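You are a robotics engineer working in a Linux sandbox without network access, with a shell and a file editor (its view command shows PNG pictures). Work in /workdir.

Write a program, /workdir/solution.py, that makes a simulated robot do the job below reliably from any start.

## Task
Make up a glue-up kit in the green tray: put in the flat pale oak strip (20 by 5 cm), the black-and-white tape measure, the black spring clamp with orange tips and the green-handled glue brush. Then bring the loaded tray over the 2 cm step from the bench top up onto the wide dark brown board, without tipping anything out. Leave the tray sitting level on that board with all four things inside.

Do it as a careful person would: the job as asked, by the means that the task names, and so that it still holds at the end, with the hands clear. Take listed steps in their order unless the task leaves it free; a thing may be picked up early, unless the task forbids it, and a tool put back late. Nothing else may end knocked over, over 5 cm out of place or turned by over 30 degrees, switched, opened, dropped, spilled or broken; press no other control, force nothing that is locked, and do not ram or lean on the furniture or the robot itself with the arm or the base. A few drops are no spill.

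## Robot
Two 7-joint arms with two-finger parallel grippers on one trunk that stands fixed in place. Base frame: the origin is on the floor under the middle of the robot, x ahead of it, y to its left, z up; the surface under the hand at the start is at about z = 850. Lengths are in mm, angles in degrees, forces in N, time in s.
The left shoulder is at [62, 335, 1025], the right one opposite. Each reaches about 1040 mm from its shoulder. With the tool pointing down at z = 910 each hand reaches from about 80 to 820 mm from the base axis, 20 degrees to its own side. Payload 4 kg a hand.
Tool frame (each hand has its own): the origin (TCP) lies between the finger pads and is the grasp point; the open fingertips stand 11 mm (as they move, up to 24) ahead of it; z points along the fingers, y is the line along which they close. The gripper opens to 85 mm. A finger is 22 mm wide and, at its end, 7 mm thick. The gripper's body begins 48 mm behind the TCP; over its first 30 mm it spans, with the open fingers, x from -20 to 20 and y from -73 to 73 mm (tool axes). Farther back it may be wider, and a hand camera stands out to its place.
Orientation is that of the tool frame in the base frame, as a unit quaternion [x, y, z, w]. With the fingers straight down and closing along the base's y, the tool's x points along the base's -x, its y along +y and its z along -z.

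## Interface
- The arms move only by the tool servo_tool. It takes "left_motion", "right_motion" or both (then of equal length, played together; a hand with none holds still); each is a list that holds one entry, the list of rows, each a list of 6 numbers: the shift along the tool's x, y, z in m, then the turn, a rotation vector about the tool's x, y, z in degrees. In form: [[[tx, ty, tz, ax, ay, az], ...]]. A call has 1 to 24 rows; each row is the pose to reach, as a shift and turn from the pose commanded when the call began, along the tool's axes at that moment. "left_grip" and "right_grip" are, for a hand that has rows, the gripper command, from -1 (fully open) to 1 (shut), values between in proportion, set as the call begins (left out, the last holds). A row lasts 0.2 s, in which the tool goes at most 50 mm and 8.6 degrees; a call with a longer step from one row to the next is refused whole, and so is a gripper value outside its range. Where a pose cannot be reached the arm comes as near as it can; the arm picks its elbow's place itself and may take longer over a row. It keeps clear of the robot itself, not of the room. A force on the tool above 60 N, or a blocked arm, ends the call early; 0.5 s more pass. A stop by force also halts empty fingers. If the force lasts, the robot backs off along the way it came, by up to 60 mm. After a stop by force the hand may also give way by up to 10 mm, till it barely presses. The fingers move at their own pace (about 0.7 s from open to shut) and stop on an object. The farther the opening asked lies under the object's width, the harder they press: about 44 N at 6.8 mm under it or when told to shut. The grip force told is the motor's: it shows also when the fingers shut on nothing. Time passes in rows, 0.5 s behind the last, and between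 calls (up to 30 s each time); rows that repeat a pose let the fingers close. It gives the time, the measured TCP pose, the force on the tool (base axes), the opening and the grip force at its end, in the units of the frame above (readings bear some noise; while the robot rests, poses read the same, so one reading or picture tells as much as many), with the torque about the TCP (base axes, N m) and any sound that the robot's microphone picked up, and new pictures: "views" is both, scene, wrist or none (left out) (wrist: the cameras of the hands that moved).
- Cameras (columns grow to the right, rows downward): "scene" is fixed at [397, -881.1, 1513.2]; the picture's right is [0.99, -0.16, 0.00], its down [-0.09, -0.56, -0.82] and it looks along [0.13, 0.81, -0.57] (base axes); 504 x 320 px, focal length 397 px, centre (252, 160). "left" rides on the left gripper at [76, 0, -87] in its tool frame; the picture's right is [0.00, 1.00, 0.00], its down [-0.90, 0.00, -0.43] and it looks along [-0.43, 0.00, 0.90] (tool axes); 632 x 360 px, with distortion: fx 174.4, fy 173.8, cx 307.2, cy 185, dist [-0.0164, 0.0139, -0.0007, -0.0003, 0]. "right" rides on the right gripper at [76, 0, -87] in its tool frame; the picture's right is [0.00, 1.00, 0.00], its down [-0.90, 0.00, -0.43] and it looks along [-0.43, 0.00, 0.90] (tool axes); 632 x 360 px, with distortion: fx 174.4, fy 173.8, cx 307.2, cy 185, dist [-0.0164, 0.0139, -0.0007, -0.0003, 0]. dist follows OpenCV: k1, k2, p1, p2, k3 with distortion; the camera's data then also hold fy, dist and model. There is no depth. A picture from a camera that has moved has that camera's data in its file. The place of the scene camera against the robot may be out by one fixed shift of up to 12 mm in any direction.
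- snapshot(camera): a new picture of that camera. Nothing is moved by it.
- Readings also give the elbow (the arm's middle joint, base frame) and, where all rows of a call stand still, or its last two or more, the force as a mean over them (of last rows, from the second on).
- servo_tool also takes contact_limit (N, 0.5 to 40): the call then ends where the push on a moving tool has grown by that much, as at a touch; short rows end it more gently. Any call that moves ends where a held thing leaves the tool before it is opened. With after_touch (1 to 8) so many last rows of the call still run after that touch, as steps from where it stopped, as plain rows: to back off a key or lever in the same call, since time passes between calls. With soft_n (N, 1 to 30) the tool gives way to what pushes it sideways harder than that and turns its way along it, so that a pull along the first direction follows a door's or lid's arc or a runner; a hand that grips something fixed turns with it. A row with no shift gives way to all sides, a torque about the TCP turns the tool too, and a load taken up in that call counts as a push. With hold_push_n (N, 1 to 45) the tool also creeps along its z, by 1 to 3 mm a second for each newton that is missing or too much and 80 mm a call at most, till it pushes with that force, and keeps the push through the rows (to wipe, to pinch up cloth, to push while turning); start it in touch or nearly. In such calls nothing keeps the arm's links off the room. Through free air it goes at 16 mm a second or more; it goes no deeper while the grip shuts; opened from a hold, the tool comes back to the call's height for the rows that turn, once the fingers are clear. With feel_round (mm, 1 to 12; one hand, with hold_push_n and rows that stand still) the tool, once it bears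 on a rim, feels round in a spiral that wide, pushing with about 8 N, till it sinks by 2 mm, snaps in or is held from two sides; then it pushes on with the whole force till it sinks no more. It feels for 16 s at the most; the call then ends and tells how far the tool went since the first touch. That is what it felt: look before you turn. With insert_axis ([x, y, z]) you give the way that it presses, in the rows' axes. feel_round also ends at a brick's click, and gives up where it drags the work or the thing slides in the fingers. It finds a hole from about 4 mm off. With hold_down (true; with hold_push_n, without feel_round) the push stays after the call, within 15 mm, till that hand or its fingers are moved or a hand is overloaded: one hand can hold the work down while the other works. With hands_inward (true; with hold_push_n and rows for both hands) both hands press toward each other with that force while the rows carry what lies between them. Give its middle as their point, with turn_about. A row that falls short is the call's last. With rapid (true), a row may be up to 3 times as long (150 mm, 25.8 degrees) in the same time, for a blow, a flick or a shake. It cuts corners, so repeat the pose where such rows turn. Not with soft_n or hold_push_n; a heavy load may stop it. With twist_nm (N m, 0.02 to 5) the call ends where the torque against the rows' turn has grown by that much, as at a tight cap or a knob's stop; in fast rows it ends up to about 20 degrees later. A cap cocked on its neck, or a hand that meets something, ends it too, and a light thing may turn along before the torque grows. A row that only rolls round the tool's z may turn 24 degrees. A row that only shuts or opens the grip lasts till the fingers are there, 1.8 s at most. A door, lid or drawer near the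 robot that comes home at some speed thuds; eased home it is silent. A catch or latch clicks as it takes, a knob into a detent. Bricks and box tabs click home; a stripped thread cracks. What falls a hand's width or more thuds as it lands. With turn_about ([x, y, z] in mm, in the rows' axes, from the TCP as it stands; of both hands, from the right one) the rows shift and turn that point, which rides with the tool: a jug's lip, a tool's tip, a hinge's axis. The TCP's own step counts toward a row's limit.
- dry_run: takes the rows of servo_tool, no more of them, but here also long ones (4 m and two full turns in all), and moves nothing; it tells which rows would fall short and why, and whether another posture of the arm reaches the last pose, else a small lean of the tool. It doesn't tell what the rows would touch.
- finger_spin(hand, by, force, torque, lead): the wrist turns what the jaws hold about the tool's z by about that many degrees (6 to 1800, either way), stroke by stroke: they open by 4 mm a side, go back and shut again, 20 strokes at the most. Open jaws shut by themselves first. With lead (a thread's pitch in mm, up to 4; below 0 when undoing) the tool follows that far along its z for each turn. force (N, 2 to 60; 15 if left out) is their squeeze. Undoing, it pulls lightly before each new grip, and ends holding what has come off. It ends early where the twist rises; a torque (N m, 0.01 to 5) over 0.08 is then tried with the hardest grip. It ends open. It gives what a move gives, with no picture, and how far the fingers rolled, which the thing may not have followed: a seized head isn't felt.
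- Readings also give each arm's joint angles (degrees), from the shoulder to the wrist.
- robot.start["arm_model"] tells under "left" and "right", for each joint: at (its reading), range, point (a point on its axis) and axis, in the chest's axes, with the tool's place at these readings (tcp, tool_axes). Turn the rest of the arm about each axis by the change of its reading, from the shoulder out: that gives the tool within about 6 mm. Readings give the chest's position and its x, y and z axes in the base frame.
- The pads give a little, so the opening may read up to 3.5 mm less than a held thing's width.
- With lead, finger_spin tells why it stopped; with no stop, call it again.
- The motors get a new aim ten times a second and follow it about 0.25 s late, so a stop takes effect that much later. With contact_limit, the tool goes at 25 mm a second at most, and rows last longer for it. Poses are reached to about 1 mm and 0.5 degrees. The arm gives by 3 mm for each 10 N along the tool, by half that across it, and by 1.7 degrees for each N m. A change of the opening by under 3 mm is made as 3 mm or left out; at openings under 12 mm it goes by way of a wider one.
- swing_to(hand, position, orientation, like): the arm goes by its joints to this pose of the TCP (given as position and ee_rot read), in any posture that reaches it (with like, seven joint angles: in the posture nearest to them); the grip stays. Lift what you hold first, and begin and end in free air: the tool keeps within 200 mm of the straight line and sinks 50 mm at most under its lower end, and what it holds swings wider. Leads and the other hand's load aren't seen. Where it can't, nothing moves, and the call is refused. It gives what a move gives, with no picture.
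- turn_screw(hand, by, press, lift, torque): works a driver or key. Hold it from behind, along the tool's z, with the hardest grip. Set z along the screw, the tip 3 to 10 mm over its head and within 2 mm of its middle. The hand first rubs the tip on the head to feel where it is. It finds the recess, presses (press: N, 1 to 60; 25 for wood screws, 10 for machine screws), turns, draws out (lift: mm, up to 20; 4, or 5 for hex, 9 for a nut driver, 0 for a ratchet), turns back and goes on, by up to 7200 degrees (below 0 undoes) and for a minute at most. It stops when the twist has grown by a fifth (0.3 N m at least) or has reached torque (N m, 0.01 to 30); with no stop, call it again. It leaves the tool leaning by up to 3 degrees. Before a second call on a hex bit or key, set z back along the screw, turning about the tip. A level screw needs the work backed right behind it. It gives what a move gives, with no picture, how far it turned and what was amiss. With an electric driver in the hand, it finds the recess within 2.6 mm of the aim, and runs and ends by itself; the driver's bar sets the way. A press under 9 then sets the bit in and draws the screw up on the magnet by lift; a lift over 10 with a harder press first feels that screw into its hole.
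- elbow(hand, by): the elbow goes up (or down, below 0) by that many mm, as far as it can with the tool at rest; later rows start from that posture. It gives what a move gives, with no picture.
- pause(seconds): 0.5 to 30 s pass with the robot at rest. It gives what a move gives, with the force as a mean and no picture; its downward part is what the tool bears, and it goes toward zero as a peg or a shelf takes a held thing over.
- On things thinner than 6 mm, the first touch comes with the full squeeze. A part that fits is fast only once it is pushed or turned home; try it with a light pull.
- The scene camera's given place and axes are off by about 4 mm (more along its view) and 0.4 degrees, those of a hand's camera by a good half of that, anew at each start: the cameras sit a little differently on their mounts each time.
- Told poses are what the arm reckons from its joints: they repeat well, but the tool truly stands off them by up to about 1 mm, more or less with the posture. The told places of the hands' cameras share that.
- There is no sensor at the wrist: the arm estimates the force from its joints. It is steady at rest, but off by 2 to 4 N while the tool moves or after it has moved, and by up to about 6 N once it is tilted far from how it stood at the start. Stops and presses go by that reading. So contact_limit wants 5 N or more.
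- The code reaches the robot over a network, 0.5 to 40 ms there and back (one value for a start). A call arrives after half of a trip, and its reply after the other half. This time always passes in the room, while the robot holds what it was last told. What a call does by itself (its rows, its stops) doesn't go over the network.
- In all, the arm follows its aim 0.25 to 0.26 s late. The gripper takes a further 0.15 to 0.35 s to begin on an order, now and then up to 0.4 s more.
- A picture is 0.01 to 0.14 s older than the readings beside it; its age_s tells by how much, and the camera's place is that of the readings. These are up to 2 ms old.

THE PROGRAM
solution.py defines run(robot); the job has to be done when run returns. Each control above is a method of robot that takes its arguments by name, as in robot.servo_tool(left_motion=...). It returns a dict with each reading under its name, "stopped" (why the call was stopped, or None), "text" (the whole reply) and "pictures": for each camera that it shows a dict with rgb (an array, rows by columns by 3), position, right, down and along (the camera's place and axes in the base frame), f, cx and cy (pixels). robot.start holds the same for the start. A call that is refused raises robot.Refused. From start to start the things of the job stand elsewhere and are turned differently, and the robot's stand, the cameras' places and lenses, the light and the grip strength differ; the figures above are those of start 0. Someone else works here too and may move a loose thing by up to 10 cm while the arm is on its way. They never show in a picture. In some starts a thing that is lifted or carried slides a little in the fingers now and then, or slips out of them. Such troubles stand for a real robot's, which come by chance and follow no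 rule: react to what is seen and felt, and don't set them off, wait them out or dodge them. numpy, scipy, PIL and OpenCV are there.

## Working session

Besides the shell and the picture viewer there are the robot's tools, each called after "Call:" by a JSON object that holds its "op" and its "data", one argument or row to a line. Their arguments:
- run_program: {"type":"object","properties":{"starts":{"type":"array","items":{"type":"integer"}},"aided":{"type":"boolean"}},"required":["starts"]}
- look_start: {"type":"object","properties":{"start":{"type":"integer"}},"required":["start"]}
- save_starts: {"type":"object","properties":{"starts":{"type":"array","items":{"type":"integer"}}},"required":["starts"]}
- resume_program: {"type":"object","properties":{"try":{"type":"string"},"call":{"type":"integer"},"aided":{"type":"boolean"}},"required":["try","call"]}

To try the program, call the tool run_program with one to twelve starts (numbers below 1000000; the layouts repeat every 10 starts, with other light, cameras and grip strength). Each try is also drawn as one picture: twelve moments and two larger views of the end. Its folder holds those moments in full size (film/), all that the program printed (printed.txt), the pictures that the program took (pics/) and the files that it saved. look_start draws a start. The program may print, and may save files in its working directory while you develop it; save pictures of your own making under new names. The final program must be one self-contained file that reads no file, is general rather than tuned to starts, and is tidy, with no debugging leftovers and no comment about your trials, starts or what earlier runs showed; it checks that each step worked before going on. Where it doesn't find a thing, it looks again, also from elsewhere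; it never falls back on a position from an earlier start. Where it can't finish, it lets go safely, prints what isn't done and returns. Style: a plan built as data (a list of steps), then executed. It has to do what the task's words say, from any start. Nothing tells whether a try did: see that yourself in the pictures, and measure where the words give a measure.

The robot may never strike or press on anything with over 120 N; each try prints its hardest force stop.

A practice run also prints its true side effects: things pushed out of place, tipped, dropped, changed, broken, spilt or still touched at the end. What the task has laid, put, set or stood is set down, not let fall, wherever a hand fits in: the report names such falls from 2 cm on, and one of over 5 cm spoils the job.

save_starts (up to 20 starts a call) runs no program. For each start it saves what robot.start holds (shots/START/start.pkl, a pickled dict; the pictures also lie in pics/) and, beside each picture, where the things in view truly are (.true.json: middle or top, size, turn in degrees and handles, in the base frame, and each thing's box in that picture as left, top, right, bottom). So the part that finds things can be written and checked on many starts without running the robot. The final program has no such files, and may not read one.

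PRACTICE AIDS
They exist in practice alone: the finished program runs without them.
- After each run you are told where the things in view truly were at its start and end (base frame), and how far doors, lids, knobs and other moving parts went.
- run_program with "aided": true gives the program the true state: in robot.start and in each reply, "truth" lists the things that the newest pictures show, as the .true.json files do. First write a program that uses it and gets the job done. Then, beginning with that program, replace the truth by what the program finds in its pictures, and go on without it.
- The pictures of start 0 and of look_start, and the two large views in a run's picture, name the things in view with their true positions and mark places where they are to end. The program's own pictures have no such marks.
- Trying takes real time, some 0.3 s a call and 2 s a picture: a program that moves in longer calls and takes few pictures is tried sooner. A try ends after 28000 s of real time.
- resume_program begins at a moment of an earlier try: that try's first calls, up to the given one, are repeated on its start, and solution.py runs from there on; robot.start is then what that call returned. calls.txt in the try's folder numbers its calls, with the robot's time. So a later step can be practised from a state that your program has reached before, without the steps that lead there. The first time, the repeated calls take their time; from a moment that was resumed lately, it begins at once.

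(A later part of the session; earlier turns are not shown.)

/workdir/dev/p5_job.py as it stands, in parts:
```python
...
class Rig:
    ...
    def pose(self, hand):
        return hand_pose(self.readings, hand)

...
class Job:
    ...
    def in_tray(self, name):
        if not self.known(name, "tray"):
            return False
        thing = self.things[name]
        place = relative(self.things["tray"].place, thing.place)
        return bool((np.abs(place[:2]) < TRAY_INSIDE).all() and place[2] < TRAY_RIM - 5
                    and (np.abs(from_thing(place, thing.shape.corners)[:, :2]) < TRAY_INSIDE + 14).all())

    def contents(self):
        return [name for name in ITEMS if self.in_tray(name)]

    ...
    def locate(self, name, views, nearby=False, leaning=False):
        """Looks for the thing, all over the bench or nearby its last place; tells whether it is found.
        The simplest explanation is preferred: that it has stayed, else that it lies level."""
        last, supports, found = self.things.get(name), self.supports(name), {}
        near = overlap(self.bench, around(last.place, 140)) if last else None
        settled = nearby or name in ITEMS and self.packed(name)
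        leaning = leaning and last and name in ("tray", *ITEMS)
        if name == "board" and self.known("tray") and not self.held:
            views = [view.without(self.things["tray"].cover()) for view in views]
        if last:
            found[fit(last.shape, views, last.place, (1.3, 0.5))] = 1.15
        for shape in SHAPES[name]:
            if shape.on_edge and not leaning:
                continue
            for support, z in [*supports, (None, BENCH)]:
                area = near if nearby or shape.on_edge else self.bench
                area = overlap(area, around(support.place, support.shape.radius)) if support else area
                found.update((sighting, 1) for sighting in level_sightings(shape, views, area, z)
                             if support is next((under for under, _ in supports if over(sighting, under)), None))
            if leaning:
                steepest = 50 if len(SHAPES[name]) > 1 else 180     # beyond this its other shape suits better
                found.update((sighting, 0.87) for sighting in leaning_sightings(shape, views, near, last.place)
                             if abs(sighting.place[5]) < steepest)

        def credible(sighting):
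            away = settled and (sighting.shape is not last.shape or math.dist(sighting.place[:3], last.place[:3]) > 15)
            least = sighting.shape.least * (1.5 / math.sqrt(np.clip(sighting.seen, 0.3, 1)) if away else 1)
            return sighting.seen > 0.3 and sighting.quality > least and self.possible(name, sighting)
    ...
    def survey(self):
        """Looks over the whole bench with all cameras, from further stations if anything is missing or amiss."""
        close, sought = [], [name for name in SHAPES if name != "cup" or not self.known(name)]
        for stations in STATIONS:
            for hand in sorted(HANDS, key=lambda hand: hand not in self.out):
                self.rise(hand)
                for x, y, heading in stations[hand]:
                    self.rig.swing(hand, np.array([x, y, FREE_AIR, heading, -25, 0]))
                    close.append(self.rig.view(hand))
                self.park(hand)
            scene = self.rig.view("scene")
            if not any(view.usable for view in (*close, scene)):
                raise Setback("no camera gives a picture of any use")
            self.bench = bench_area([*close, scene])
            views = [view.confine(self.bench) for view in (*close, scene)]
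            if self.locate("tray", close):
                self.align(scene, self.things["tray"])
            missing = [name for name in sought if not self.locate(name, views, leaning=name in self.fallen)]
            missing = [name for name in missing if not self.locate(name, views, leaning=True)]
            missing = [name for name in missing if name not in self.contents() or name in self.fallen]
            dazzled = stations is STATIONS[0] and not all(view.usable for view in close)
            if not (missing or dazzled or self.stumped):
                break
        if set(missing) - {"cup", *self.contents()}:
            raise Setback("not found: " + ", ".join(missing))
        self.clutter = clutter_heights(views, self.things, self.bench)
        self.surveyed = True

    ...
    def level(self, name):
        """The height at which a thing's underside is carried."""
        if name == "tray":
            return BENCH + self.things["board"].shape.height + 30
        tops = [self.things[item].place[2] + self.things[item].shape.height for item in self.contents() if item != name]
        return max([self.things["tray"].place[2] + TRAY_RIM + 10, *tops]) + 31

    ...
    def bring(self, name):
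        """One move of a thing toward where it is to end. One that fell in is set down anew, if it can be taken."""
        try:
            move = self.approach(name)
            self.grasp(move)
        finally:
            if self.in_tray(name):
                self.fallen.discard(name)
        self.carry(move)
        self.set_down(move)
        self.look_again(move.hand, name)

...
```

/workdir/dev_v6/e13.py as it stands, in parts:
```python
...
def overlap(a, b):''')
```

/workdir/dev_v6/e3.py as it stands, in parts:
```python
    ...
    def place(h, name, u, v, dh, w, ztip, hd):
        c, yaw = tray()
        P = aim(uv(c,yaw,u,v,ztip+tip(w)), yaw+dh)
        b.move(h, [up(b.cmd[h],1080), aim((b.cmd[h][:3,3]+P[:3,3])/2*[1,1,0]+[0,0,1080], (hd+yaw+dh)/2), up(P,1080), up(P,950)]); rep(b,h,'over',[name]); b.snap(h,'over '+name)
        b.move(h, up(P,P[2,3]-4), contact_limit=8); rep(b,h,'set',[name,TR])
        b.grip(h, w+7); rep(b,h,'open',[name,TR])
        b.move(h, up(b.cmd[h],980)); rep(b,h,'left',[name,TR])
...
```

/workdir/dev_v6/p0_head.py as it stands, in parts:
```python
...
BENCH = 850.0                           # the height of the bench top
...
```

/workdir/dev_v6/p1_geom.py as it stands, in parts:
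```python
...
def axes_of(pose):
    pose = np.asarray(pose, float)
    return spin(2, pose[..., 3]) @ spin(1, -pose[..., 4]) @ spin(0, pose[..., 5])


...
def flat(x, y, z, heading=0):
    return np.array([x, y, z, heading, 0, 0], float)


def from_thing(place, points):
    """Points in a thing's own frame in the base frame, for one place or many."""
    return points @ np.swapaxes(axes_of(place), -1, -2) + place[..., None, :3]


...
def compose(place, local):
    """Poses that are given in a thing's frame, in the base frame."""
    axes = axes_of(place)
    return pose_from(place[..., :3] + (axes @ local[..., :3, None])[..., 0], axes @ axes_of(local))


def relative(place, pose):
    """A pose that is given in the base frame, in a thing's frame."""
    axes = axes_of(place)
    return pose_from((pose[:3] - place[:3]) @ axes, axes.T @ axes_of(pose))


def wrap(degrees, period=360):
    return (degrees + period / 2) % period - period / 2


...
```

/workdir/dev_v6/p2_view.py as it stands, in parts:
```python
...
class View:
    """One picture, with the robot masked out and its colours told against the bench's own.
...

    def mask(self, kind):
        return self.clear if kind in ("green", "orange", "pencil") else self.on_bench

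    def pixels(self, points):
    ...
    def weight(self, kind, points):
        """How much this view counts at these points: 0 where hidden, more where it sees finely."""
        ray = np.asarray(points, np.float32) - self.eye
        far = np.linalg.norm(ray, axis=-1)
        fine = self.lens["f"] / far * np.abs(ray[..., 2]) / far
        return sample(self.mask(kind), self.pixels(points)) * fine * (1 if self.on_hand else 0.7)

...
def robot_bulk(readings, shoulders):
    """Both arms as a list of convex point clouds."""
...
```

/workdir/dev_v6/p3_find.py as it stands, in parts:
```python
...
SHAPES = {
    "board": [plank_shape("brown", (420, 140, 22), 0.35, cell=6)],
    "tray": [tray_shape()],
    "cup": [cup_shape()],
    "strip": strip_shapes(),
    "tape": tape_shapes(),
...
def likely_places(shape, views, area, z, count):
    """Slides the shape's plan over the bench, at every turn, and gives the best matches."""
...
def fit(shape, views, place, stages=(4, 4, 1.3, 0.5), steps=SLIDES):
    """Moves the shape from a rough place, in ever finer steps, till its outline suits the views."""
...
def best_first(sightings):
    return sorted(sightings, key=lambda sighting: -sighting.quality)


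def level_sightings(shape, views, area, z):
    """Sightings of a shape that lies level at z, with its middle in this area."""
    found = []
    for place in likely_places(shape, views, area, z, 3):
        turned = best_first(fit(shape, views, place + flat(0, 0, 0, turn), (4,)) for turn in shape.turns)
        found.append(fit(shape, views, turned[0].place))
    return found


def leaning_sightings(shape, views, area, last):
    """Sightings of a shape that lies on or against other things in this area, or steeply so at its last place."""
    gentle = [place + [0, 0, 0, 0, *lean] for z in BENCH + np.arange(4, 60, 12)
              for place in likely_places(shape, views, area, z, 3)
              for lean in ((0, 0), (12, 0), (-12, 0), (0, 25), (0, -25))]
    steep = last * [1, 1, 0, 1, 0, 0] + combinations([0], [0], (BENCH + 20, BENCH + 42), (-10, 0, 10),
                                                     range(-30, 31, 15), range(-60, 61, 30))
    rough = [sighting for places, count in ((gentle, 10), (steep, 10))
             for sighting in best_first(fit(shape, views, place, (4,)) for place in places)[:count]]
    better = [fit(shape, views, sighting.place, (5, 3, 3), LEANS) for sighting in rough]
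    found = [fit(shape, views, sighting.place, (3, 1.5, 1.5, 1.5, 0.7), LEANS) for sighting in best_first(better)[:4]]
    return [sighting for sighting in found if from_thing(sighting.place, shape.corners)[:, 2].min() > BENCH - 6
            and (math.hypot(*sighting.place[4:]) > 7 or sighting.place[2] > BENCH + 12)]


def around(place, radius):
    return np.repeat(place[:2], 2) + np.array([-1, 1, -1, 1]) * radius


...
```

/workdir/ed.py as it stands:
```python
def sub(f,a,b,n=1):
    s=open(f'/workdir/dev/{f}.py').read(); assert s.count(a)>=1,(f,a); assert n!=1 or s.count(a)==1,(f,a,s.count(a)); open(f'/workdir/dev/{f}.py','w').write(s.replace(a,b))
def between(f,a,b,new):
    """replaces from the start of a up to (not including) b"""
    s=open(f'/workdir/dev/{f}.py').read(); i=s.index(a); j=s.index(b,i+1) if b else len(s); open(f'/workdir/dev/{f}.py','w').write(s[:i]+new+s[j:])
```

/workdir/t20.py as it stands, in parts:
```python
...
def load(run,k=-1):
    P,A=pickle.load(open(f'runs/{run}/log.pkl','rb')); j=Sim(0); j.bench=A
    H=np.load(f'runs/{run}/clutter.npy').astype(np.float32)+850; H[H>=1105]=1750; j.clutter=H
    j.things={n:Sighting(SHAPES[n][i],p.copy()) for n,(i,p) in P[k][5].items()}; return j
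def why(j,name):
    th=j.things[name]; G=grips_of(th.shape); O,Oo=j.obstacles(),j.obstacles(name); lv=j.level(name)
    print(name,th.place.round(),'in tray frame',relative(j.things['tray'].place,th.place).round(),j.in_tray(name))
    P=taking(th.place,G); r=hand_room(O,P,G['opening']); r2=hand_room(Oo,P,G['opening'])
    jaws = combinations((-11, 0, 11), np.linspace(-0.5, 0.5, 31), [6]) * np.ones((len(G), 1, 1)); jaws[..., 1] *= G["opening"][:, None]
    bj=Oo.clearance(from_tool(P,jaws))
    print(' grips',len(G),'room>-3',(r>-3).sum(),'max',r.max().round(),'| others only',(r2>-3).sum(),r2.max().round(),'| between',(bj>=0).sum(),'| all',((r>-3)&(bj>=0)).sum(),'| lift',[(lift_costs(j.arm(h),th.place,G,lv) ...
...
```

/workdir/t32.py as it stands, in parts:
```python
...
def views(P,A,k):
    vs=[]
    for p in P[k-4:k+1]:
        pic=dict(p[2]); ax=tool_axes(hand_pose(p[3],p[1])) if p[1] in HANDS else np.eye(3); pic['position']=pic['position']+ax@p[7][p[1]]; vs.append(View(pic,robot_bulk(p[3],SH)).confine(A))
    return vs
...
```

Call:
{"op": "run_program", "data": {
  "starts": [400,401,402,403,404,405,406,407,408,409],
  "aided": true
}}

```text
start 400: the program ran to its end; ended at 745 s after 317 calls; force stops 0; side effects: none; picture: runs/050_start400/film.png
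truly, at the start (base frame, mm): oak offcut middle [599.0, 201.0, 859.0], turned 5.0 degrees; green order tray middle [390.0, -154.0, 875.0], turned -1.0 degrees; glue brush middle [444.0, 323.0, 856.0], turned -166.0 degrees; spring clamp middle [299.0, 115.0, 862.0], turned -103.0 degrees; tape measure middle [735.0, -44.0, 883.0], turned 168.0 degrees; short walnut board middle [850.0, -275.0, 861.0], turned -160.0 degrees; pencil middle [430.0, 16.0, 928.0], turned -120.0 degrees; pencil middle [458.0, 16.0, 928.0], turned -60.0 degrees; pencil middle [416.0, 39.0, 928.0], turned 180.0 degrees; pencil middle [472.0, 39.0, 928.0], turned 0.0 degrees; pencil middle [430.0, 62.0, 928.0], turned 120.0 degrees; pencil middle [458.0, 62.0, 928.0], turned 60.0 degrees; pencil cup middle [444.0, 39.0, 893.0], turned 0.0 degrees; g clamp middle [620.0, 100.0, 863.0], turned 25.0 degrees
truly, at the end (base frame, mm): oak offcut middle [669.0, -230.0, 880.0], turned 20.0 degrees; green order tray middle [658.0, -202.0, 887.0], turned 20.0 degrees; glue brush middle [665.0, -212.0, 892.0], turned 24.0 degrees; spring clamp middle [627.0, -162.0, 870.0], turned 17.0 degrees; tape measure middle [736.0, -130.0, 893.0], turned 105.0 degrees; short walnut board middle [850.0, -275.0, 861.0], turned -160.0 degrees
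Setback while trying to bring the tray up onto the board: injected drop
Setback while trying to put the glue brush in the tray: the fingers did not close on the brush as they should
Setback while trying to bring the tray up onto the board: the fingers did not close on the tray as they should
Setback while trying to bring the tray up onto the board: the tray is not to be seen
Setback while trying to bring the tray up onto the board: the fingers did not close on the tray as they should
Setback while trying to bring the tray up onto the board: the fingers did not close on the tray as they should
Setback while trying to bring the tray up onto the board: the fingers did not close on the tray as they should
Setback while trying to bring the tray up onto the board: the fingers did not close on the tray as they should
Not done: bring the tray up onto the board
Not done: take the hands clear and look at the result

start 401: the program ran to its end; ended at 416 s after 203 calls; force stops 0; side effects: none; picture: runs/050_start401/film.png
truly, at the start (base frame, mm): oak offcut middle [630.0, 277.0, 859.0], turned 5.0 degrees; green order tray middle [577.0, -211.0, 875.0], turned 95.0 degrees; glue brush middle [428.0, 377.0, 856.0], turned -62.0 degrees; spring clamp middle [309.0, 39.0, 862.0], turned -171.0 degrees; tape measure middle [711.0, -17.0, 883.0], turned 33.0 degrees; short walnut board middle [862.0, -70.0, 861.0], turned -85.0 degrees; pencil middle [460.0, 138.0, 928.0], turned 120.0 degrees; pencil middle [446.0, 115.0, 928.0], turned 180.0 degrees; pencil middle [488.0, 138.0, 928.0], turned 60.0 degrees; pencil middle [460.0, 92.0, 928.0], turned -120.0 degrees; pencil middle [502.0, 115.0, 928.0], turned 0.0 degrees; pencil middle [488.0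, 92.0, 928.0], turned -60.0 degrees; pencil cup middle [474.0, 115.0, 893.0], turned 0.0 degrees; g clamp middle [650.0, 176.0, 863.0], turned 25.0 degrees
truly, at the end (base frame, mm): oak offcut middle [901.0, -77.0, 885.0], turned 88.0 degrees; green order tray middle [852.0, -70.0, 897.0], turned -93.0 degrees; glue brush middle [893.0, -79.0, 900.0], turned 90.0 degrees; spring clamp middle [846.0, -100.0, 888.0], turned -98.0 degrees; tape measure middle [831.0, 1.0, 909.0], turned 172.0 degrees; short walnut board middle [862.0, -70.0, 861.0], turned -85.0 degrees
Setback while trying to bring the tray up onto the board: injected drop
Setback while trying to bring the tray up onto the board: injected drop
Done: the tray stands on the board with all four things in it.

start 402: the program ran to its end; ended at 476 s after 238 calls; force stops 0; side effects: none; picture: runs/050_start402/film.png
truly, at the start (base frame, mm): oak offcut middle [630.0, 96.0, 859.0], turned 5.0 degrees; green order tray middle [616.0, -343.0, 875.0], turned 149.0 degrees; glue brush middle [406.0, 217.0, 856.0], turned 132.0 degrees; spring clamp middle [360.0, -12.0, 862.0], turned -100.0 degrees; tape measure middle [682.0, -138.0, 883.0], turned -158.0 degrees; short walnut board middle [950.0, -155.0, 861.0], turned 89.0 degrees; pencil middle [460.0, -89.0, 928.0], turned -120.0 degrees; pencil middle [446.0, -66.0, 928.0], turned 180.0 degrees; pencil middle [488.0, -89.0, 928.0], turned -60.0 degrees; pencil middle [460.0, -43.0, 928.0], turned 120.0 degrees; pencil middle [502.0, -66.0, 928.0], turned 0.0 degrees; pencil middle [488.0, -43.0, 928.0], turned 60.0 degrees; pencil cup middle [474.0, -66.0, 893.0], turned 0.0 degrees
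truly, at the end (base frame, mm): oak offcut middle [986.0, -174.0, 885.0], turned -116.0 degrees; green order tray middle [941.0, -156.0, 897.0], turned 65.0 degrees; glue brush middle [985.0, -176.0, 900.0], turned -117.0 degrees; spring clamp middle [911.0, -101.0, 888.0], turned 66.0 degrees; tape measure middle [889.0, -200.0, 909.0], turned -27.0 degrees; short walnut board middle [950.0, -155.0, 861.0], turned 89.0 degrees
Setback while trying to bring the tray up onto the board: injected drop
Setback while trying to bring the tray up onto the board: injected drop
Done: the tray stands on the board with all four things in it.

start 403: the program ran to its end; ended at 1073 s after 353 calls; force stops 0; side effects: none; picture: runs/050_start403/film.png
truly, at the start (base frame, mm): oak offcut middle [541.0, 443.0, 859.0], turned 102.0 degrees; green order tray middle [527.0, -178.0, 875.0], turned -73.0 degrees; glue brush middle [417.0, 400.0, 856.0], turned 66.0 degrees; spring clamp middle [337.0, 86.0, 862.0], turned 138.0 degrees; tape measure middle [758.0, 30.0, 883.0], turned 88.0 degrees; short walnut board middle [921.0, -41.0, 861.0], turned -101.0 degrees; pencil middle [460.0, 84.0, 928.0], turned -120.0 degrees; pencil middle [488.0, 84.0, 928.0], turned -60.0 degrees; pencil middle [446.0, 107.0, 928.0], turned 180.0 degrees; pencil middle [502.0, 107.0, 928.0], turned 0.0 degrees; pencil middle [460.0, 130.0, 928.0], turned 120.0 degrees; pencil middle [488.0, 130.0, 928.0], turned 60.0 degrees; pencil cup middle [474.0, 107.0, 893.0], turned 0.0 degrees; g clamp middle [650.0, 168.0, 863.0], turned 25.0 degrees
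truly, at the end (base frame, mm): oak offcut middle [859.0, -118.0, 889.0], turned -126.0 degrees; green order tray middle [825.0, -89.0, 895.0], turned 54.0 degrees; glue brush middle [844.0, -115.0, 902.0], turned 55.0 degrees; spring clamp middle [801.0, -45.0, 881.0], turned 55.0 degrees; tape measure middle [756.0, -137.0, 898.0], turned -37.0 degrees; short walnut board middle [921.0, -41.0, 861.0], turned -101.0 degrees
Setback while trying to bring the tray up onto the board: injected drop
Setback while trying to bring the tray up onto the board: neither hand can bring the tray to its place
Setback while trying to bring the tray up onto the board: neither hand can bring the tray to its place
Setback while trying to bring the tray up onto the board: neither hand can bring the tray to its place
Setback while trying to bring the tray up onto the board: neither hand can bring the tray to its place
Setback while trying to bring the tray up onto the board: neither hand can bring the tray to its place
Setback while trying to bring the tray up onto the board: neither hand can bring the tray to its place
Not done: bring the tray up onto the board
Not done: take the hands clear and look at the result

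start 404: the program ran to its end; ended at 346 s after 180 calls; force stops 0; side effects: none; picture: runs/050_start404/film.png
truly, at the start (base frame, mm): oak offcut middle [572.0, 360.0, 859.0], turned -105.0 degrees; green order tray middle [361.0, -323.0, 875.0], turned 103.0 degrees; glue brush middle [345.0, 199.0, 856.0], turned -179.0 degrees; spring clamp middle [318.0, -47.0, 862.0], turned 164.0 degrees; tape measure middle [532.0, -117.0, 883.0], turned 88.0 degrees; short walnut board middle [843.0, -365.0, 861.0], turned -179.0 degrees; pencil middle [463.0, 12.0, 928.0], turned 120.0 degrees; pencil middle [449.0, -11.0, 928.0], turned 180.0 degrees; pencil middle [491.0, 12.0, 928.0], turned 60.0 degrees; pencil middle [463.0, -34.0, 928.0], turned -120.0 degrees; pencil middle [505.0, -11.0, 928.0], turned 0.0 degrees; pencil middle [491.0, -34.0, 928.0], turned -60.0 degrees; pencil cup middle [477.0, -11.0, 893.0], turned 0.0 degrees; g clamp middle [653.0, 50.0, 863.0], turned 25.0 degrees
truly, at the end (base frame, mm): oak offcut middle [842.0, -314.0, 885.0], turned -178.0 degrees; green order tray middle [848.0, -365.0, 897.0], turned 2.0 degrees; glue brush middle [850.0, -322.0, 900.0], turned -179.0 degrees; spring clamp middle [879.0, -410.0, 888.0], turned 180.0 degrees; tape measure middle [769.0, -388.0, 909.0], turned 89.0 degrees; short walnut board middle [843.0, -365.0, 861.0], turned -179.0 degrees
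Setback while trying to bring the tray up onto the board: injected drop
Done: the tray stands on the board with all four things in it.

start 405: the program ran to its end; ended at 1033 s after 368 calls; force stops 0; side effects: none; picture: runs/050_start405/film.png
truly, at the start (base frame, mm): oak offcut middle [575.0, 372.0, 859.0], turned 90.0 degrees; green order tray middle [381.0, -197.0, 875.0], turned 106.0 degrees; glue brush middle [374.0, 329.0, 856.0], turned -152.0 degrees; spring clamp middle [312.0, 153.0, 862.0], turned 55.0 degrees; tape measure middle [588.0, -70.0, 883.0], turned -127.0 degrees; short walnut board middle [843.0, -208.0, 861.0], turned -105.0 degrees; pencil middle [496.0, 90.0, 928.0], turned 180.0 degrees; pencil middle [510.0, 67.0, 928.0], turned -120.0 degrees; pencil middle [510.0, 113.0, 928.0], turned 120.0 degrees; pencil middle [538.0, 67.0, 928.0], turned -60.0 degrees; pencil middle [538.0, 113.0, 928.0], turned 60.0 degrees; pencil middle [552.0, 90.0, 928.0], turned 0.0 degrees; pencil cup middle [524.0, 90.0, 893.0], turned 0.0 degrees
truly, at the end (base frame, mm): oak offcut middle [757.0, -211.0, 884.0], turned 86.0 degrees; green order tray middle [725.0, -203.0, 890.0], turned 79.0 degrees; glue brush middle [734.0, -208.0, 897.0], turned 86.0 degrees; spring clamp middle [678.0, -165.0, 870.0], turned 80.0 degrees; tape measure middle [670.0, -272.0, 895.0], turned 177.0 degrees; short walnut board middle [843.0, -208.0, 861.0], turned -105.0 degrees
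Setback while trying to put the spring clamp in the tray: a finger met something on the way to the clamp
Setback while trying to bring the tray up onto the board: injected drop
Setback while trying to bring the tray up onto the board: injected drop
Setback while trying to bring the tray up onto the board: neither hand can bring the tray to its place
Setback while trying to bring the tray up onto the board: neither hand can bring the tray to its place
Setback while trying to bring the tray up onto the board: neither hand can bring the tray to its place
Setback while trying to bring the tray up onto the board: neither hand can bring the tray to its place
Setback while trying to bring the tray up onto the board: neither hand can bring the tray to its place
Not done: bring the tray up onto the board
Not done: take the hands clear and look at the result

start 406: the program ran to its end; ended at 561 s after 263 calls; force stops 0; side effects: none; picture: runs/050_start406/film.png
truly, at the start (base frame, mm): oak offcut middle [680.0, 272.0, 859.0], turned 5.0 degrees; green order tray middle [435.0, -234.0, 875.0], turned -117.0 degrees; glue brush middle [382.0, 269.0, 856.0], turned 43.0 degrees; spring clamp middle [265.0, 106.0, 864.0], turned -63.0 degrees; tape measure middle [582.0, -3.0, 883.0], turned 4.0 degrees; short walnut board middle [908.0, -163.0, 861.0], turned 11.0 degrees; pencil middle [510.0, 134.0, 928.0], turned 120.0 degrees; pencil middle [496.0, 111.0, 928.0], turned 180.0 degrees; pencil middle [538.0, 134.0, 928.0], turned 60.0 degrees; pencil middle [510.0, 88.0, 928.0], turned -120.0 degrees; pencil middle [552.0, 111.0, 928.0], turned 0.0 degrees; pencil middle [538.0, 88.0, 928.0], turned -60.0 degrees; pencil cup middle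 [524.0, 111.0, 893.0], turned 0.0 degrees; g clamp middle [700.0, 172.0, 863.0], turned 25.0 degrees
truly, at the end (base frame, mm): oak offcut middle [916.0, -215.0, 885.0], turned 11.0 degrees; green order tray middle [912.0, -163.0, 897.0], turned 11.0 degrees; glue brush middle [918.0, -209.0, 900.0], turned -169.0 degrees; spring clamp middle [885.0, -164.0, 888.0], turned -169.0 degrees; tape measure middle [981.0, -126.0, 909.0], turned 100.0 degrees; short walnut board middle [908.0, -163.0, 861.0], turned 11.0 degrees
Setback while trying to put the tape measure in the tray: stopped in row 8 (right hand): the held thing left the tool; the commanded pose is now the measured one
Setback while trying to put the spring clamp in the tray: the clamp is not between the fingers as planned
Setback while trying to put the glue brush in the tray: stopped in row 12 (left hand): the held thing left the tool; the commanded pose is now the measured one
Setback while trying to bring the tray up onto the board: injected drop
Setback while trying to bring the tray up onto the board: stopped in row 1 (right hand): the arm was blocked; the commanded pose is now the measured one
Done: the tray stands on the board with all four things in it.

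start 407: the program ran to its end; ended at 1054 s after 346 calls; force stops 0; side effects: none; picture: runs/050_start407/film.png
truly, at the start (base frame, mm): oak offcut middle [630.0, 316.0, 859.0], turned 102.0 degrees; green order tray middle [450.0, -274.0, 875.0], turned 97.0 degrees; glue brush middle [417.0, 321.0, 856.0], turned 148.0 degrees; spring clamp middle [379.0, 107.0, 862.0], turned 33.0 degrees; tape measure middle [654.0, -110.0, 883.0], turned -7.0 degrees; short walnut board middle [888.0, -234.0, 861.0], turned 112.0 degrees; pencil middle [510.0, 73.0, 928.0], turned 120.0 degrees; pencil middle [496.0, 50.0, 928.0], turned 180.0 degrees; pencil middle [538.0, 73.0, 928.0], turned 60.0 degrees; pencil middle [510.0, 27.0, 928.0], turned -120.0 degrees; pencil middle [552.0, 50.0, 928.0], turned 0.0 degrees; pencil middle [538.0, 27.0, 928.0], turned -60.0 degrees; pencil cup middle [524.0, 50.0, 893.0], turned 0.0 degrees; g clamp middle [700.0, 111.0, 863.0], turned 25.0 degrees
truly, at the end (base frame, mm): oak offcut middle [773.0, -148.0, 885.0], turned -16.0 degrees; green order tray middle [760.0, -198.0, 893.0], turned -16.0 degrees; glue brush middle [765.0, -157.0, 898.0], turned -18.0 degrees; spring clamp middle [727.0, -238.0, 878.0], turned 164.0 degrees; tape measure middle [815.0, -245.0, 909.0], turned -101.0 degrees; short walnut board middle [888.0, -234.0, 861.0], turned 112.0 degrees
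Setback while trying to bring the tray up onto the board: injected drop
Setback while trying to bring the tray up onto the board: neither hand can bring the tray to its place
Setback while trying to bring the tray up onto the board: neither hand can bring the tray to its place
Setback while trying to bring the tray up onto the board: neither hand can bring the tray to its place
Setback while trying to bring the tray up onto the board: neither hand can bring the tray to its place
Setback while trying to bring the tray up onto the board: neither hand can bring the tray to its place
Setback while trying to bring the tray up onto the board: neither hand can bring the tray to its place
Not done: bring the tray up onto the board
Not done: take the hands clear and look at the result

start 408: the program ran to its end; ended at 416 s after 204 calls; force stops 0; side effects: none; picture: runs/050_start408/film.png
truly, at the start (base frame, mm): oak offcut middle [630.0, 192.0, 859.0], turned 5.0 degrees; green order tray middle [372.0, -146.0, 875.0], turned 92.0 degrees; glue brush middle [494.0, 267.0, 856.0], turned 5.0 degrees; spring clamp middle [347.0, 159.0, 862.0], turned 129.0 degrees; tape measure middle [605.0, -66.0, 883.0], turned 56.0 degrees; short walnut board middle [870.0, -109.0, 861.0], turned 88.0 degrees; pencil middle [460.0, 7.0, 928.0], turned -120.0 degrees; pencil middle [488.0, 7.0, 928.0], turned -60.0 degrees; pencil middle [446.0, 30.0, 928.0], turned 180.0 degrees; pencil middle [502.0, 30.0, 928.0], turned 0.0 degrees; pencil middle [460.0, 53.0, 928.0], turned 120.0 degrees; pencil middle [488.0, 53.0, 928.0], turned 60.0 degrees; pencil cup middle [474.0, 30.0, 893.0], turned 0.0 degrees; g clamp middle [650.0, 91.0, 863.0], turned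 25.0 degrees
truly, at the end (base frame, mm): oak offcut middle [913.0, -121.0, 885.0], turned 81.0 degrees; green order tray middle [869.0, -109.0, 897.0], turned 80.0 degrees; glue brush middle [899.0, -123.0, 900.0], turned 88.0 degrees; spring clamp middle [826.0, -78.0, 888.0], turned 76.0 degrees; tape measure middle [839.0, -188.0, 909.0], turned -8.0 degrees; short walnut board middle [870.0, -109.0, 861.0], turned 88.0 degrees
Setback while trying to bring the tray up onto the board: injected drop
Setback while trying to bring the tray up onto the board: injected drop
Done: the tray stands on the board with all four things in it.

start 409: the program ran to its end; ended at 443 s after 218 calls; force stops 0; side effects: none; picture: runs/050_start409/film.png
truly, at the start (base frame, mm): oak offcut middle [630.0, 190.0, 859.0], turned 5.0 degrees; green order tray middle [398.0, -217.0, 875.0], turned 27.0 degrees; glue brush middle [330.0, 322.0, 856.0], turned 179.0 degrees; spring clamp middle [265.0, 159.0, 862.0], turned 52.0 degrees; tape measure middle [624.0, -62.0, 883.0], turned 30.0 degrees; short walnut board middle [812.0, -288.0, 861.0], turned -150.0 degrees; pencil middle [460.0, 52.0, 928.0], turned 120.0 degrees; pencil middle [488.0, 52.0, 928.0], turned 60.0 degrees; pencil middle [446.0, 29.0, 928.0], turned 180.0 degrees; pencil middle [502.0, 29.0, 928.0], turned 0.0 degrees; pencil middle [460.0, 6.0, 928.0], turned -120.0 degrees; pencil middle [488.0, 6.0, 928.0], turned -60.0 degrees; pencil cup middle [474.0, 29.0, 893.0], turned 0.0 degrees; g clamp middle [650.0, 90.0, 863.0], turned 25.0 degrees
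truly, at the end (base frame, mm): oak offcut middle [840.0, -325.0, 885.0], turned -151.0 degrees; green order tray middle [819.0, -287.0, 897.0], turned -149.0 degrees; glue brush middle [827.0, -319.0, 900.0], turned 30.0 degrees; spring clamp middle [847.0, -265.0, 888.0], turned -153.0 degrees; tape measure middle [737.0, -305.0, 909.0], turned -60.0 degrees; short walnut board middle [812.0, -288.0, 861.0], turned -150.0 degrees
Setback while trying to put the oak strip in the tray: there is no place for the strip with this grip
Setback while trying to bring the tray up onto the board: injected drop
Done: the tray stands on the board with all four things in it.
```

```bash
cd /workdir && for r in 400 403 405 407; do echo "== $r"; f=runs/050_start$r/dev.txt; n=$(grep -n INJECT $f | tail -1 | cut -d: -f1); tail -n +$n $f | grep -E "INJECT|locate (board|tray|strip|tape|clamp|brush)|SETBACK" | head -8 | cut -c1-125; done
cat > t40.py <<'EOF'
from t20 import *
ims=[]
for r in sys.argv[1:]:
    P,A=pickle.load(open(f'runs/{r}/log.pkl','rb')); j=load(r); c=j.things['tray'].place[:3]
    best=None
    for p in P[-6:]:
        if p[1]=='scene': continue
        v=View(p[2],robot_bulk(p[3],SH)); w=v.weight('green',from_thing(j.things['tray'].place,j.things['tray'].shape.sole)).mean()
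        if best is None or w>best[0]: best=w,p,v
    _,p,v=best; u=v.pixels(c[None])[0].astype(int); im=np.pad(p[2]['rgb'],((150,150),(150,150),(0,0)))[u[1]+50:u[1]+250,u[0]+50:u[0]+250]
    ims.append(cv2.resize(im,None,fx=1.6,fy=1.6,interpolation=cv2.INTER_CUBIC))
    why(j,'tray')
cv2.imwrite('v/m.png',np.hstack(ims)[...,::-1])
EOF
python3 t40.py 050_start400 050_start403 050_start405 050_start407 | sed 's/np.int64//g'
```

```text
== 400
INJECT tray 0.64 674,-229,909,25,-0.2,-4.3
SETBACK in carry injected drop
    locate tray ok 0 at 675,-218,850,25 q0.43 s2.3 moved 11 err 7.1,-1.5,0.0,0.7 TILT10 BAD
    locate board ok 0 at 852,-276,850,20 q0.42 s1.3 moved 5 err -2.0,1.3,0.0,-0.1
    locate tray ok 0 at 675,-218,850,25 q0.44 s3.3 moved 0 err 7.1,-1.5,0.0,0.7 TILT10 BAD
    locate strip ok 0 at 698,-254,854,24 q0.35 s3.5 moved 10 err 13,-13,-16,-0.4 TILT10 BAD
    locate tape MISSED 0 at 756,-161,854,109 q0.46 s1.3 moved 0 err -21,-8.8,-1.5,1.2 TILT10
    locate clamp MISSED 0 at 649,-204,854,25 q0.37 s2.0 moved 0 err 6.6,-6.2,4.5,3.7 TILT23
== 403
INJECT tray 0.35 827,-95,908,-129,0.5,4.6
SETBACK in carry injected drop
    locate tray MISSED 0 at 827,-95,850,-128 q0.00 s0.0 moved 0 err -3.1,-5.1,0.0,-2.4 TILT9
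    locate board ok 0 at 922,-40,850,79 q0.54 s2.2 moved 3 err -0.7,1.1,0.0,-0.4
    locate tray ok 0 at 832,-90,870,-127,-3.8,6.8 q0.69 s3.2 moved 7 err 3.3,-6.0,20,-0.8 TILT9
    locate strip ok 0 at 868,-120,879,-125,-3.7,6.8 q0.55 s3.0 moved 4 err -3.9,8.4,10,1.3 TILT9 BAD
    locate tape ok 0 at 763,-140,866,-36,6.9,3.5 q0.40 s3.3 moved 4 err 7.4,2.1,7.7,1.3 TILT10 BAD
    locate clamp ok 0 at 822,-56,872,55,3.6,-6.9 q0.35 s3.0 moved 2 err 3.0,-2.5,13,-0.4 TILT10
== 405
INJECT tray 0.56 742,-200,908,82,-0.2,-4.4
SETBACK in carry injected drop
    locate tray MISSED 0 at 742,-201,850,82 q0.00 s0.0 moved 0 err 5.3,-16,0.0,2.6 TILT11
    locate board ok 0 at 845,-205,850,75 q0.64 s2.1 moved 4 err -3.3,0.9,0.0,-0.3
    locate tray ok 0 at 731,-203,870,79,-1.1,-10 q0.70 s3.2 moved 11 err 1.5,-5.7,20,-0.0 TILT11
    locate strip ok 0 at 756,-209,874,86 q0.61 s3.0 moved 15 err 2.3,0.9,5.8,-0.2 TILT11
    locate tape ok 0 at 674,-271,874,181 q0.45 s3.0 moved 16 err -4.4,-1.4,20,4.5 TILT11
    locate clamp ok 0 at 699,-166,874,79 q0.31 s4.2 moved 13 err 2.6,1.0,21,-0.9 TILT12
== 407
INJECT tray 0.75 762,-193,908,-15,0.2,4.3
SETBACK in carry injected drop
    locate tray MISSED 0 at 763,-193,850,-15 q0.00 s0.0 moved 0 err 1.8,5.4,0.0,0.7 TILT7
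    locate board ok 0 at 889,-235,850,112 q0.57 s1.6 moved 15 err -1.0,-0.3,0.0,0.3
    locate tray ok 0 at 765,-196,870,-15,4.6,5.9 q0.63 s3.2 moved 3 err 3.9,2.9,20,0.8 TILT7
    locate strip ok 0 at 773,-147,878,-15,4.7,5.9 q0.33 s3.6 moved 4 err 0.1,1.1,14,1.0 TILT7
    locate tape ok 0 at 816,-245,873,73 q0.40 s2.5 moved 19 err 0.2,1.2,1.0,-6.0 TILT8
    locate clamp ok 0 at 733,-216,869,164,-4.8,-5.8 q0.32 s3.6 moved 4 err 0.2,-1.6,11,0.3 TILT7
tray [ 662. -202.  850.   20.    0.    0.] in tray frame [ 0.  0.  0. -0.  0.  0.] True
 grips 1728 room>-3 707 max 11.0 | others only 1152 198.0 | between 1728 | all 707 | lift [(314), (652)] picks [(295), (154)]
tray [ 831.  -90.  870. -127.   -4.    7.] in tray frame [ 0.  0.  0. -0.  0. -0.] True
 grips 1728 room>-3 2 max 4.0 | others only 1728 198.0 | between 1728 | all 2 | lift [(0), (376)] picks [(0), (0)]
tray [ 730. -203.  870.   79.   -1.  -10.] in tray frame [ 0.  0.  0. -0.  0. -0.] True
 grips 1728 room>-3 429 max 4.0 | others only 1728 198.0 | between 1728 | all 429 | lift [(202), (762)] picks [(0), (0)]
tray [ 765. -197.  870.  -15.    5.    6.] in tray frame [ 0.  0.  0. -0. -0. -0.] True
 grips 1728 room>-3 0 max -6.0 | others only 1728 198.0 | between 1728 | all 0 | lift [(214), (768)] picks [(0), (0)]
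```

View /workdir/v/m.png

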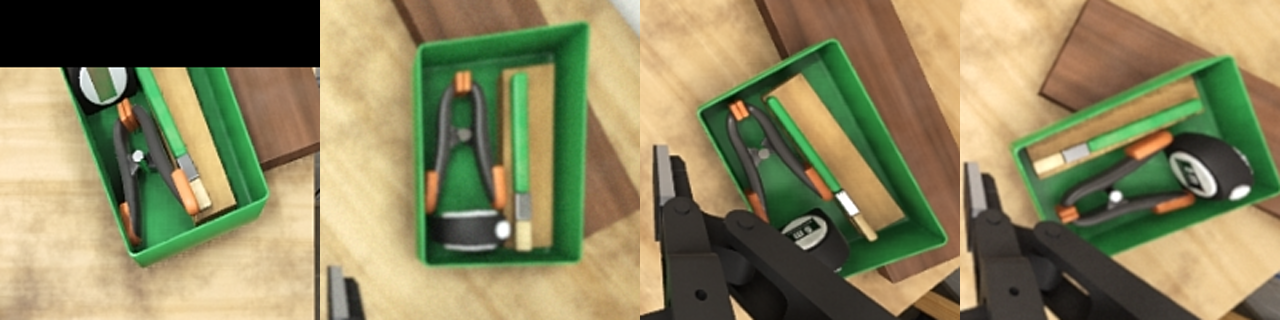

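```bash
cd /workdir && cat > t41.py <<'EOF'
# tray drops in the logs: the first survey after each
from t32 import *
def tcases():
    for f in sorted(glob.glob('runs/0[2-9]*/dev.txt')):
        run=f.split('/')[1]; L=open(f).read().split('\n')
        for i,l in enumerate(L):
            if l.startswith('RECOVER') and re.search('injected|left the tool',L[i-1]) and [x for x in L[:i] if x.startswith('GRASP')][-1].split()[1]=='tray':
                loc=[x for x in L[i:] if x.startswith('    locate tray')]; pics=[x for x in L[i:] if 'snap' in x][:5]
                if not loc or len(pics)<5 or 'scene' not in pics[4]: continue
                m=re.search(r'TILT(\d+)',loc[0]); yield run,int(pics[4].split('pic')[1]),int(m[1]) if m else 0
def tstate(run,k):
    P,A=pickle.load(open(f'runs/{run}/log.pkl','rb')); j=load(run,k); j.fallen.add('tray'); T={}
    for p in P[k-4:k+1]: T.update(p[4])
    return j,views(P,A,k),T
if __name__=='__main__':
    C=list(tcases()); print(len(C),[(r[:3]+r[9:],t) for r,k,t in C if t])
    for run,k,t in C:
        if not t: continue
        j,vs,T=tstate(run,k); sh=SHAPES['tray'][0]; last=j.things['tray'].place; tt=T[NAMES['tray']]
        F=leaning_sightings(sh,vs,overlap(j.bench,around(last,140)),last); Lv=best_first(level_sightings(sh,vs,around(last,140),850))[0]
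        f=best_first(F)[0] if F else None
        print(run[:3],run[9:],'tilt',t,tt['centre'],'level q%.2f'%Lv.quality,*((f.place.round(),'q%.2f'%f.quality,'tilt %.0f'%np.hypot(*f.place[4:]),'err',(from_thing(f.place,np.array([[0,0,25.]]))[0]-tt['centre']).round()) if f else ('none',)),flush=True)
EOF
python3 t41.py; grep -B3 -A2 "arm was blocked" runs/050_start406/dev.txt | cut -c1-170
```

```text
18 [('029235', 6), ('050400', 10), ('050401', 6), ('050402', 7), ('050402', 6), ('050403', 9), ('050405', 11), ('050407', 7), ('050409', 8)]
029 235 tilt 6 [692.0, -254.0, 890.0] level q0.15 [ 697. -255.  867. -153.   -5.    5.] q0.69 tilt 7 err [ 2. -0.  2.]
050 400 tilt 10 [668.0, -220.0, 890.0] level q0.41 [ 671. -221.  866.   23.   -2.   -4.] q0.61 tilt 4 err [3. 1. 1.]
050 401 tilt 6 [715.0, -214.0, 888.0] level q0.24 [ 720. -214.  866.  172.   -5.   -0.] q0.70 tilt 5 err [ 3. -0.  2.]
050 402 tilt 7 [817.0, -239.0, 890.0] level q0.30 [ 822. -240.  867.  172.   -6.   -1.] q0.70 tilt 6 err [ 2. -1.  2.]
050 402 tilt 6 [801.0, -222.0, 889.0] level q0.13 [ 806. -223.  866.  141.   -4.   -3.] q0.71 tilt 6 err [ 2. -1.  2.]
050 403 tilt 9 [825.0, -89.0, 895.0] level q0.11 [ 832.  -90.  870. -127.   -4.    7.] q0.69 tilt 8 err [ 3. -0. -0.]
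050 405 tilt 11 [725.0, -203.0, 890.0] level q0.32 [ 731. -203.  870.   79.   -1.  -10.] q0.70 tilt 11 err [2. 2. 5.]
050 407 tilt 7 [760.0, -198.0, 893.0] level q0.27 [ 765. -196.  870.  165.   -5.   -6.] q0.63 tilt 8 err [ 2. -0.  1.]
050 409 tilt 8 [628.0, -288.0, 894.0] level q0.29 [ 633. -288.  872.  171.   -6.    4.] q0.69 tilt 7 err [3. 2. 3.]
  #243 t514.0 servo r 750,-139,948,154,-34,4.7 m47 gap 4.1 F -3.3,-1.3,-5.3 J 30,4.4,32,58,-69    inhand -0.9,-1.9,-6.3,-0.5 tilt 1 
CARRY tray right grip 9.4,-78,46,0.0,-35 open 15 goal 913,-162,872,-169 
  #244 t518.8 servo r 887,-85,934,-166,-34,6.0 m16 gap 4.1 F -2.1,-0.9,-4.0 J 16,-19,31,57,-16    inhand -1.4,-2.3,-9.8,0.2 tilt 3 
  #245 t520.0 servo r 887,-86,925,-166,-33,5.4 m15 gap 4.1 F -4.0,-0.2,-3.5 J 16,-19,30,57,-16  STOP  the arm was blocked; the commanded pose is now the measured one  inh
SETBACK in carry stopped in row 1 (right hand): the arm was blocked; the commanded pose is now the measured one
RECOVER
  #246 t522.1 servo r 887,-86,920,-166,-34,5.8 m21 gap 4.1 F -1.8,-1.9,-0.6 J 15,-18,31,54,-18    inhand -1.7,-2.5,-7.8,0.1 tilt 3 
```

```bash
cd /workdir && grep -B9 -A16 "limit.*xxxx\|STOP  the arm was blocked" runs/050_start406/dev.txt | cut -c1-150 | grep -v snap | cut -c3-; grep -l "arm was blocked" runs/0[2-5]*/dev.txt runs/0[2-5]*/printed.txt | tr '\n' ' '
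```

```text
#239 t510.1 servo r 749,-141,917,152,-35,0.2 m38 gap 13.9 F -2.8,-1.1,1.5 J 30,5.1,33,49,-74 limit    
  locate tray ok 0 at 720,-215,872,151 q0.71 s1.4 moved 1 err -0.2,1.7,0.0,0.5
  locate board ok 0 at 914,-161,850,11 q0.65 s0.7 moved 1 err 6.1,0.6,0.0,-0.2
#242 t512.5 servo r 749,-141,918,152,-35,0.2 m38 gap 3.1 F -2.6,-1.8,1.7 J 30,5.1,33,49,-74     
#243 t514.0 servo r 750,-139,948,154,-34,4.7 m47 gap 4.1 F -3.3,-1.3,-5.3 J 30,4.4,32,58,-69    inhand -0.9,-1.9,-6.3,-0.5 tilt 1 
RRY tray right grip 9.4,-78,46,0.0,-35 open 15 goal 913,-162,872,-169 
#244 t518.8 servo r 887,-85,934,-166,-34,6.0 m16 gap 4.1 F -2.1,-0.9,-4.0 J 16,-19,31,57,-16    inhand -1.4,-2.3,-9.8,0.2 tilt 3 
#245 t520.0 servo r 887,-86,925,-166,-33,5.4 m15 gap 4.1 F -4.0,-0.2,-3.5 J 16,-19,30,57,-16  STOP  the arm was blocked; the commanded pose is now t
TBACK in carry stopped in row 1 (right hand): the arm was blocked; the commanded pose is now the measured one
COVER
#246 t522.1 servo r 887,-86,920,-166,-34,5.8 m21 gap 4.1 F -1.8,-1.9,-0.6 J 15,-18,31,54,-18    inhand -1.7,-2.5,-7.8,0.1 tilt 3 
#247 t523.1 servo r 885,-86,928,-166,-32,5.6 m13 gap 4.1 F -2.3,-1.0,-4.1 J 16,-19,30,59,-15    inhand -2.1,-2.2,-9.7,-0.1 tilt 3 
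#248 t525.2 servo r 888,-86,918,-166,-34,5.6 m21 gap 3.7 F -3.2,-1.0,-0.5 J 15,-18,31,53,-17 limit STOP  the force on the tool chang  inhand -1.0,-2
#249 t527.4 servo r 887,-86,917,-166,-33,5.7 m17 gap 13.9 F -2.7,-1.0,1.8 J 16,-18,30,55,-16     
#250 t529.0 servo r 887,-86,964,-166,-34,5.3 m11 gap 13.9 F -1.9,0.6,0.5 J 16,-19,29,60,-14     
#251 t531.4 servo r 743,-128,1100,-166,-34,5.8 m41 gap 13.9 F -2.0,-1.0,0.8 J 11,-19,27,56,-21     
#252 t534.4 swing r 370,-200,1100,-180,-25,0.3 m48 gap 13.9 F -1.3,-1.0,1.4 J 36,0.4,17,60,-42     
#254 t537.3 swing r 680,-230,1100,-180,-25,0.2 m50 gap 13.9 F -1.4,-0.7,0.7 J 12,1.4,4.7,62,-12     
#256 t541.0 swing r 240,-590,1130,125,-0.1,-0.1 m25 gap 13.9 F -1.6,0.2,1.6 J -50,5.3,-0.1,89,0.4     
#257 t544.1 swing l 340,279,1100,180,-25,-0.4 m38 gap 24.1 F -0.9,0.6,1.1 J 17,-0.9,8.7,60,-21     
#259 t546.9 swing l 660,300,1100,-180,-25,-0.2 m47 gap 24.1 F 0.4,1.0,1.3 J 3.5,-0.1,2.1,59,-4.5     
runs/050_start406/dev.txt runs/050_start406/printed.txt 
```

```bash
cd /workdir && cp -r dev dev_v7 && python3 - <<'EOF'
from ed import *
sub('p2_view','''    def mask(self, kind):
''','''    def within(self, frame):
        """The same view, with its camera's place told in the frame of this pose."""
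        view, axes = copy.copy(self), axes_of(frame)
        view.eye, view.axes = np.float32((self.eye - frame[:3]) @ axes), np.float32(axes.T @ self.axes)
        return view

    def mask(self, kind):
''')
sub('p1_geom','''def wrap(degrees''','''def lean_of(place):
    """The frame in which a thing has the same place, but lies level."""
    return compose(place, relative(place * [1, 1, 1, 1, 0, 0], flat(0, 0, 0)))


def wrap(degrees''')
sub('p3_find','''def level_sightings(shape, views, area, z):
    """Sightings of a shape that lies level at z, with its middle in this area."""
    found = []
    for place in likely_places(shape, views, area, z, 3):
        turned = best_first(fit(shape, views, place + flat(0, 0, 0, turn), (4,)) for turn in shape.turns)
        found.append(fit(shape, views, turned[0].place))
    return found
''','''def level_sightings(shape, views, area, z, frame=flat(0, 0, 0)):
    """Sightings of a shape that, in this frame, lies level at z with its middle in this area."""
    views, found = [view.within(frame) for view in views], []
    for place in likely_places(shape, views, area, z, 3):
        turned = best_first(fit(shape, views, place + flat(0, 0, 0, turn), (4,)) for turn in shape.turns)
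        found.append(fit(shape, views, turned[0].place))
    return [dataclasses.replace(sighting, place=compose(frame, sighting.place)) for sighting in found]
''')
between('p3_find','''    return [sighting for sighting in found if from_thing(sighting.place, shape.corners)''','''def around(''','''    heights = [from_thing(sighting.place, shape.sole)[:, 2] - BENCH for sighting in found]
    return [sighting for sighting, z in zip(found, heights) if from_thing(sighting.place, shape.corners)[:, 2].min() > BENCH - 6
            and (math.hypot(*sighting.place[4:]) > 7 or z.mean() > 12 or z.max() > 17)]


''')
sub('p5_job','''            found[fit(last.shape, views, last.place, (1.3, 0.5))] = 1.15
''','''            found[fit(last.shape, views, last.place, (1.3, 0.5))] = 1.15 if nearby or name not in self.fallen else 1
''')
sub('p5_job','''                area = overlap(area, around(support.place, support.shape.radius)) if support else area
                found.update((sighting, 1) for sighting in level_sightings(shape, views, area, z)
''','''                area = overlap(area, around(support.place, support.shape.radius)) if support else area
                frame = lean_of(support.place) if support else flat(0, 0, 0)
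                found.update((sighting, 1) for sighting in level_sightings(shape, views, area, z, frame)
''')
sub('p5_job','''            if self.locate("tray", close):
''','''            if "tray" not in self.fallen and self.locate("tray", close):
''')
sub('p5_job','''            if self.in_tray(name):
                self.fallen.discard(name)
''','''            if name in self.contents():
                self.fallen.discard(name)
''')
EOF
grep -n "def grip_costs" -A22 dev/p4_plan.py | head -5; grep -n "pick_costs\|grip_costs" dev/p5_job.py dev/p4_plan.py t*.py | cut -c1-110
```

```text
127:def grip_costs(place, grips, obstacles):
128-    """The cost of each grip on a thing at this place, as far as the room for the hand goes."""
129-    poses = taking(place, grips)
130-    room = np.minimum(*(hand_room(obstacles, pose, grips["opening"]) for pose in (poses, backed(poses, LOOK_BACK))))
131-    return grips["cost"] + 1.5 * cramped(room, 10, -3)
dev/p5_job.py:330:    def pick_costs(self, name, hand, grips):
dev/p5_job.py:331:        return pick_costs(self.arm(hand), self.things[name].place, grips, self.level(name),
dev/p5_job.py:334:    def regrip_costs(self, name, grips):
dev/p5_job.py:339:        return grip_costs(level, grips, Obstacles(np.full_like(self.clutter, BENCH), parts))
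dev/p5_job.py:345:        picks = {hand: self.pick_costs(name, hand, grips) for hand in HANDS}
dev/p5_job.py:360:            regrips = self.regrip_costs(name, grips)
dev/p5_job.py:392:                    and self.pick_costs(name, move.hand, np.array([move.grip]))[0] < np.inf)
dev/p4_plan.py:127:def grip_costs(place, grips, obstacles):
dev/p4_plan.py:140:def pick_costs(arm, place, grips, level, obstacles, others):
dev/p4_plan.py:145:    return grip_costs(place, grips, obstacles) + lift_costs(arm, place, grips, level) + cra
t18.py:9:    arm=job.arm('right'); gc=grip_costs(p,g,job.obstacles()); lc=lift_costs(arm,p,g,lv); rows=[]
t19.py:11:for n in('route','best_pair','pick_costs','goals_in_tray','goals_on_board','goals_on_bench','Obstacl
t20.py:13:    print(' grips',len(G),'room>-3',(r>-3).sum(),'max',r.max().round(),'| others only',(r2>-3).sum()
t27.py:11:        G=grips_of(j.things[name].shape); out.append(min(j.pick_costs(name,h,G).min() for h in HANDS
t28.py:19:            ok=min(s.pick_costs(m.name,h,G).min() for h in HANDS)<np.inf
t32.py:28:        G=grips_of(s.shape); pk=min(j.pick_costs(name,h,G).min() for h in HANDS)
```

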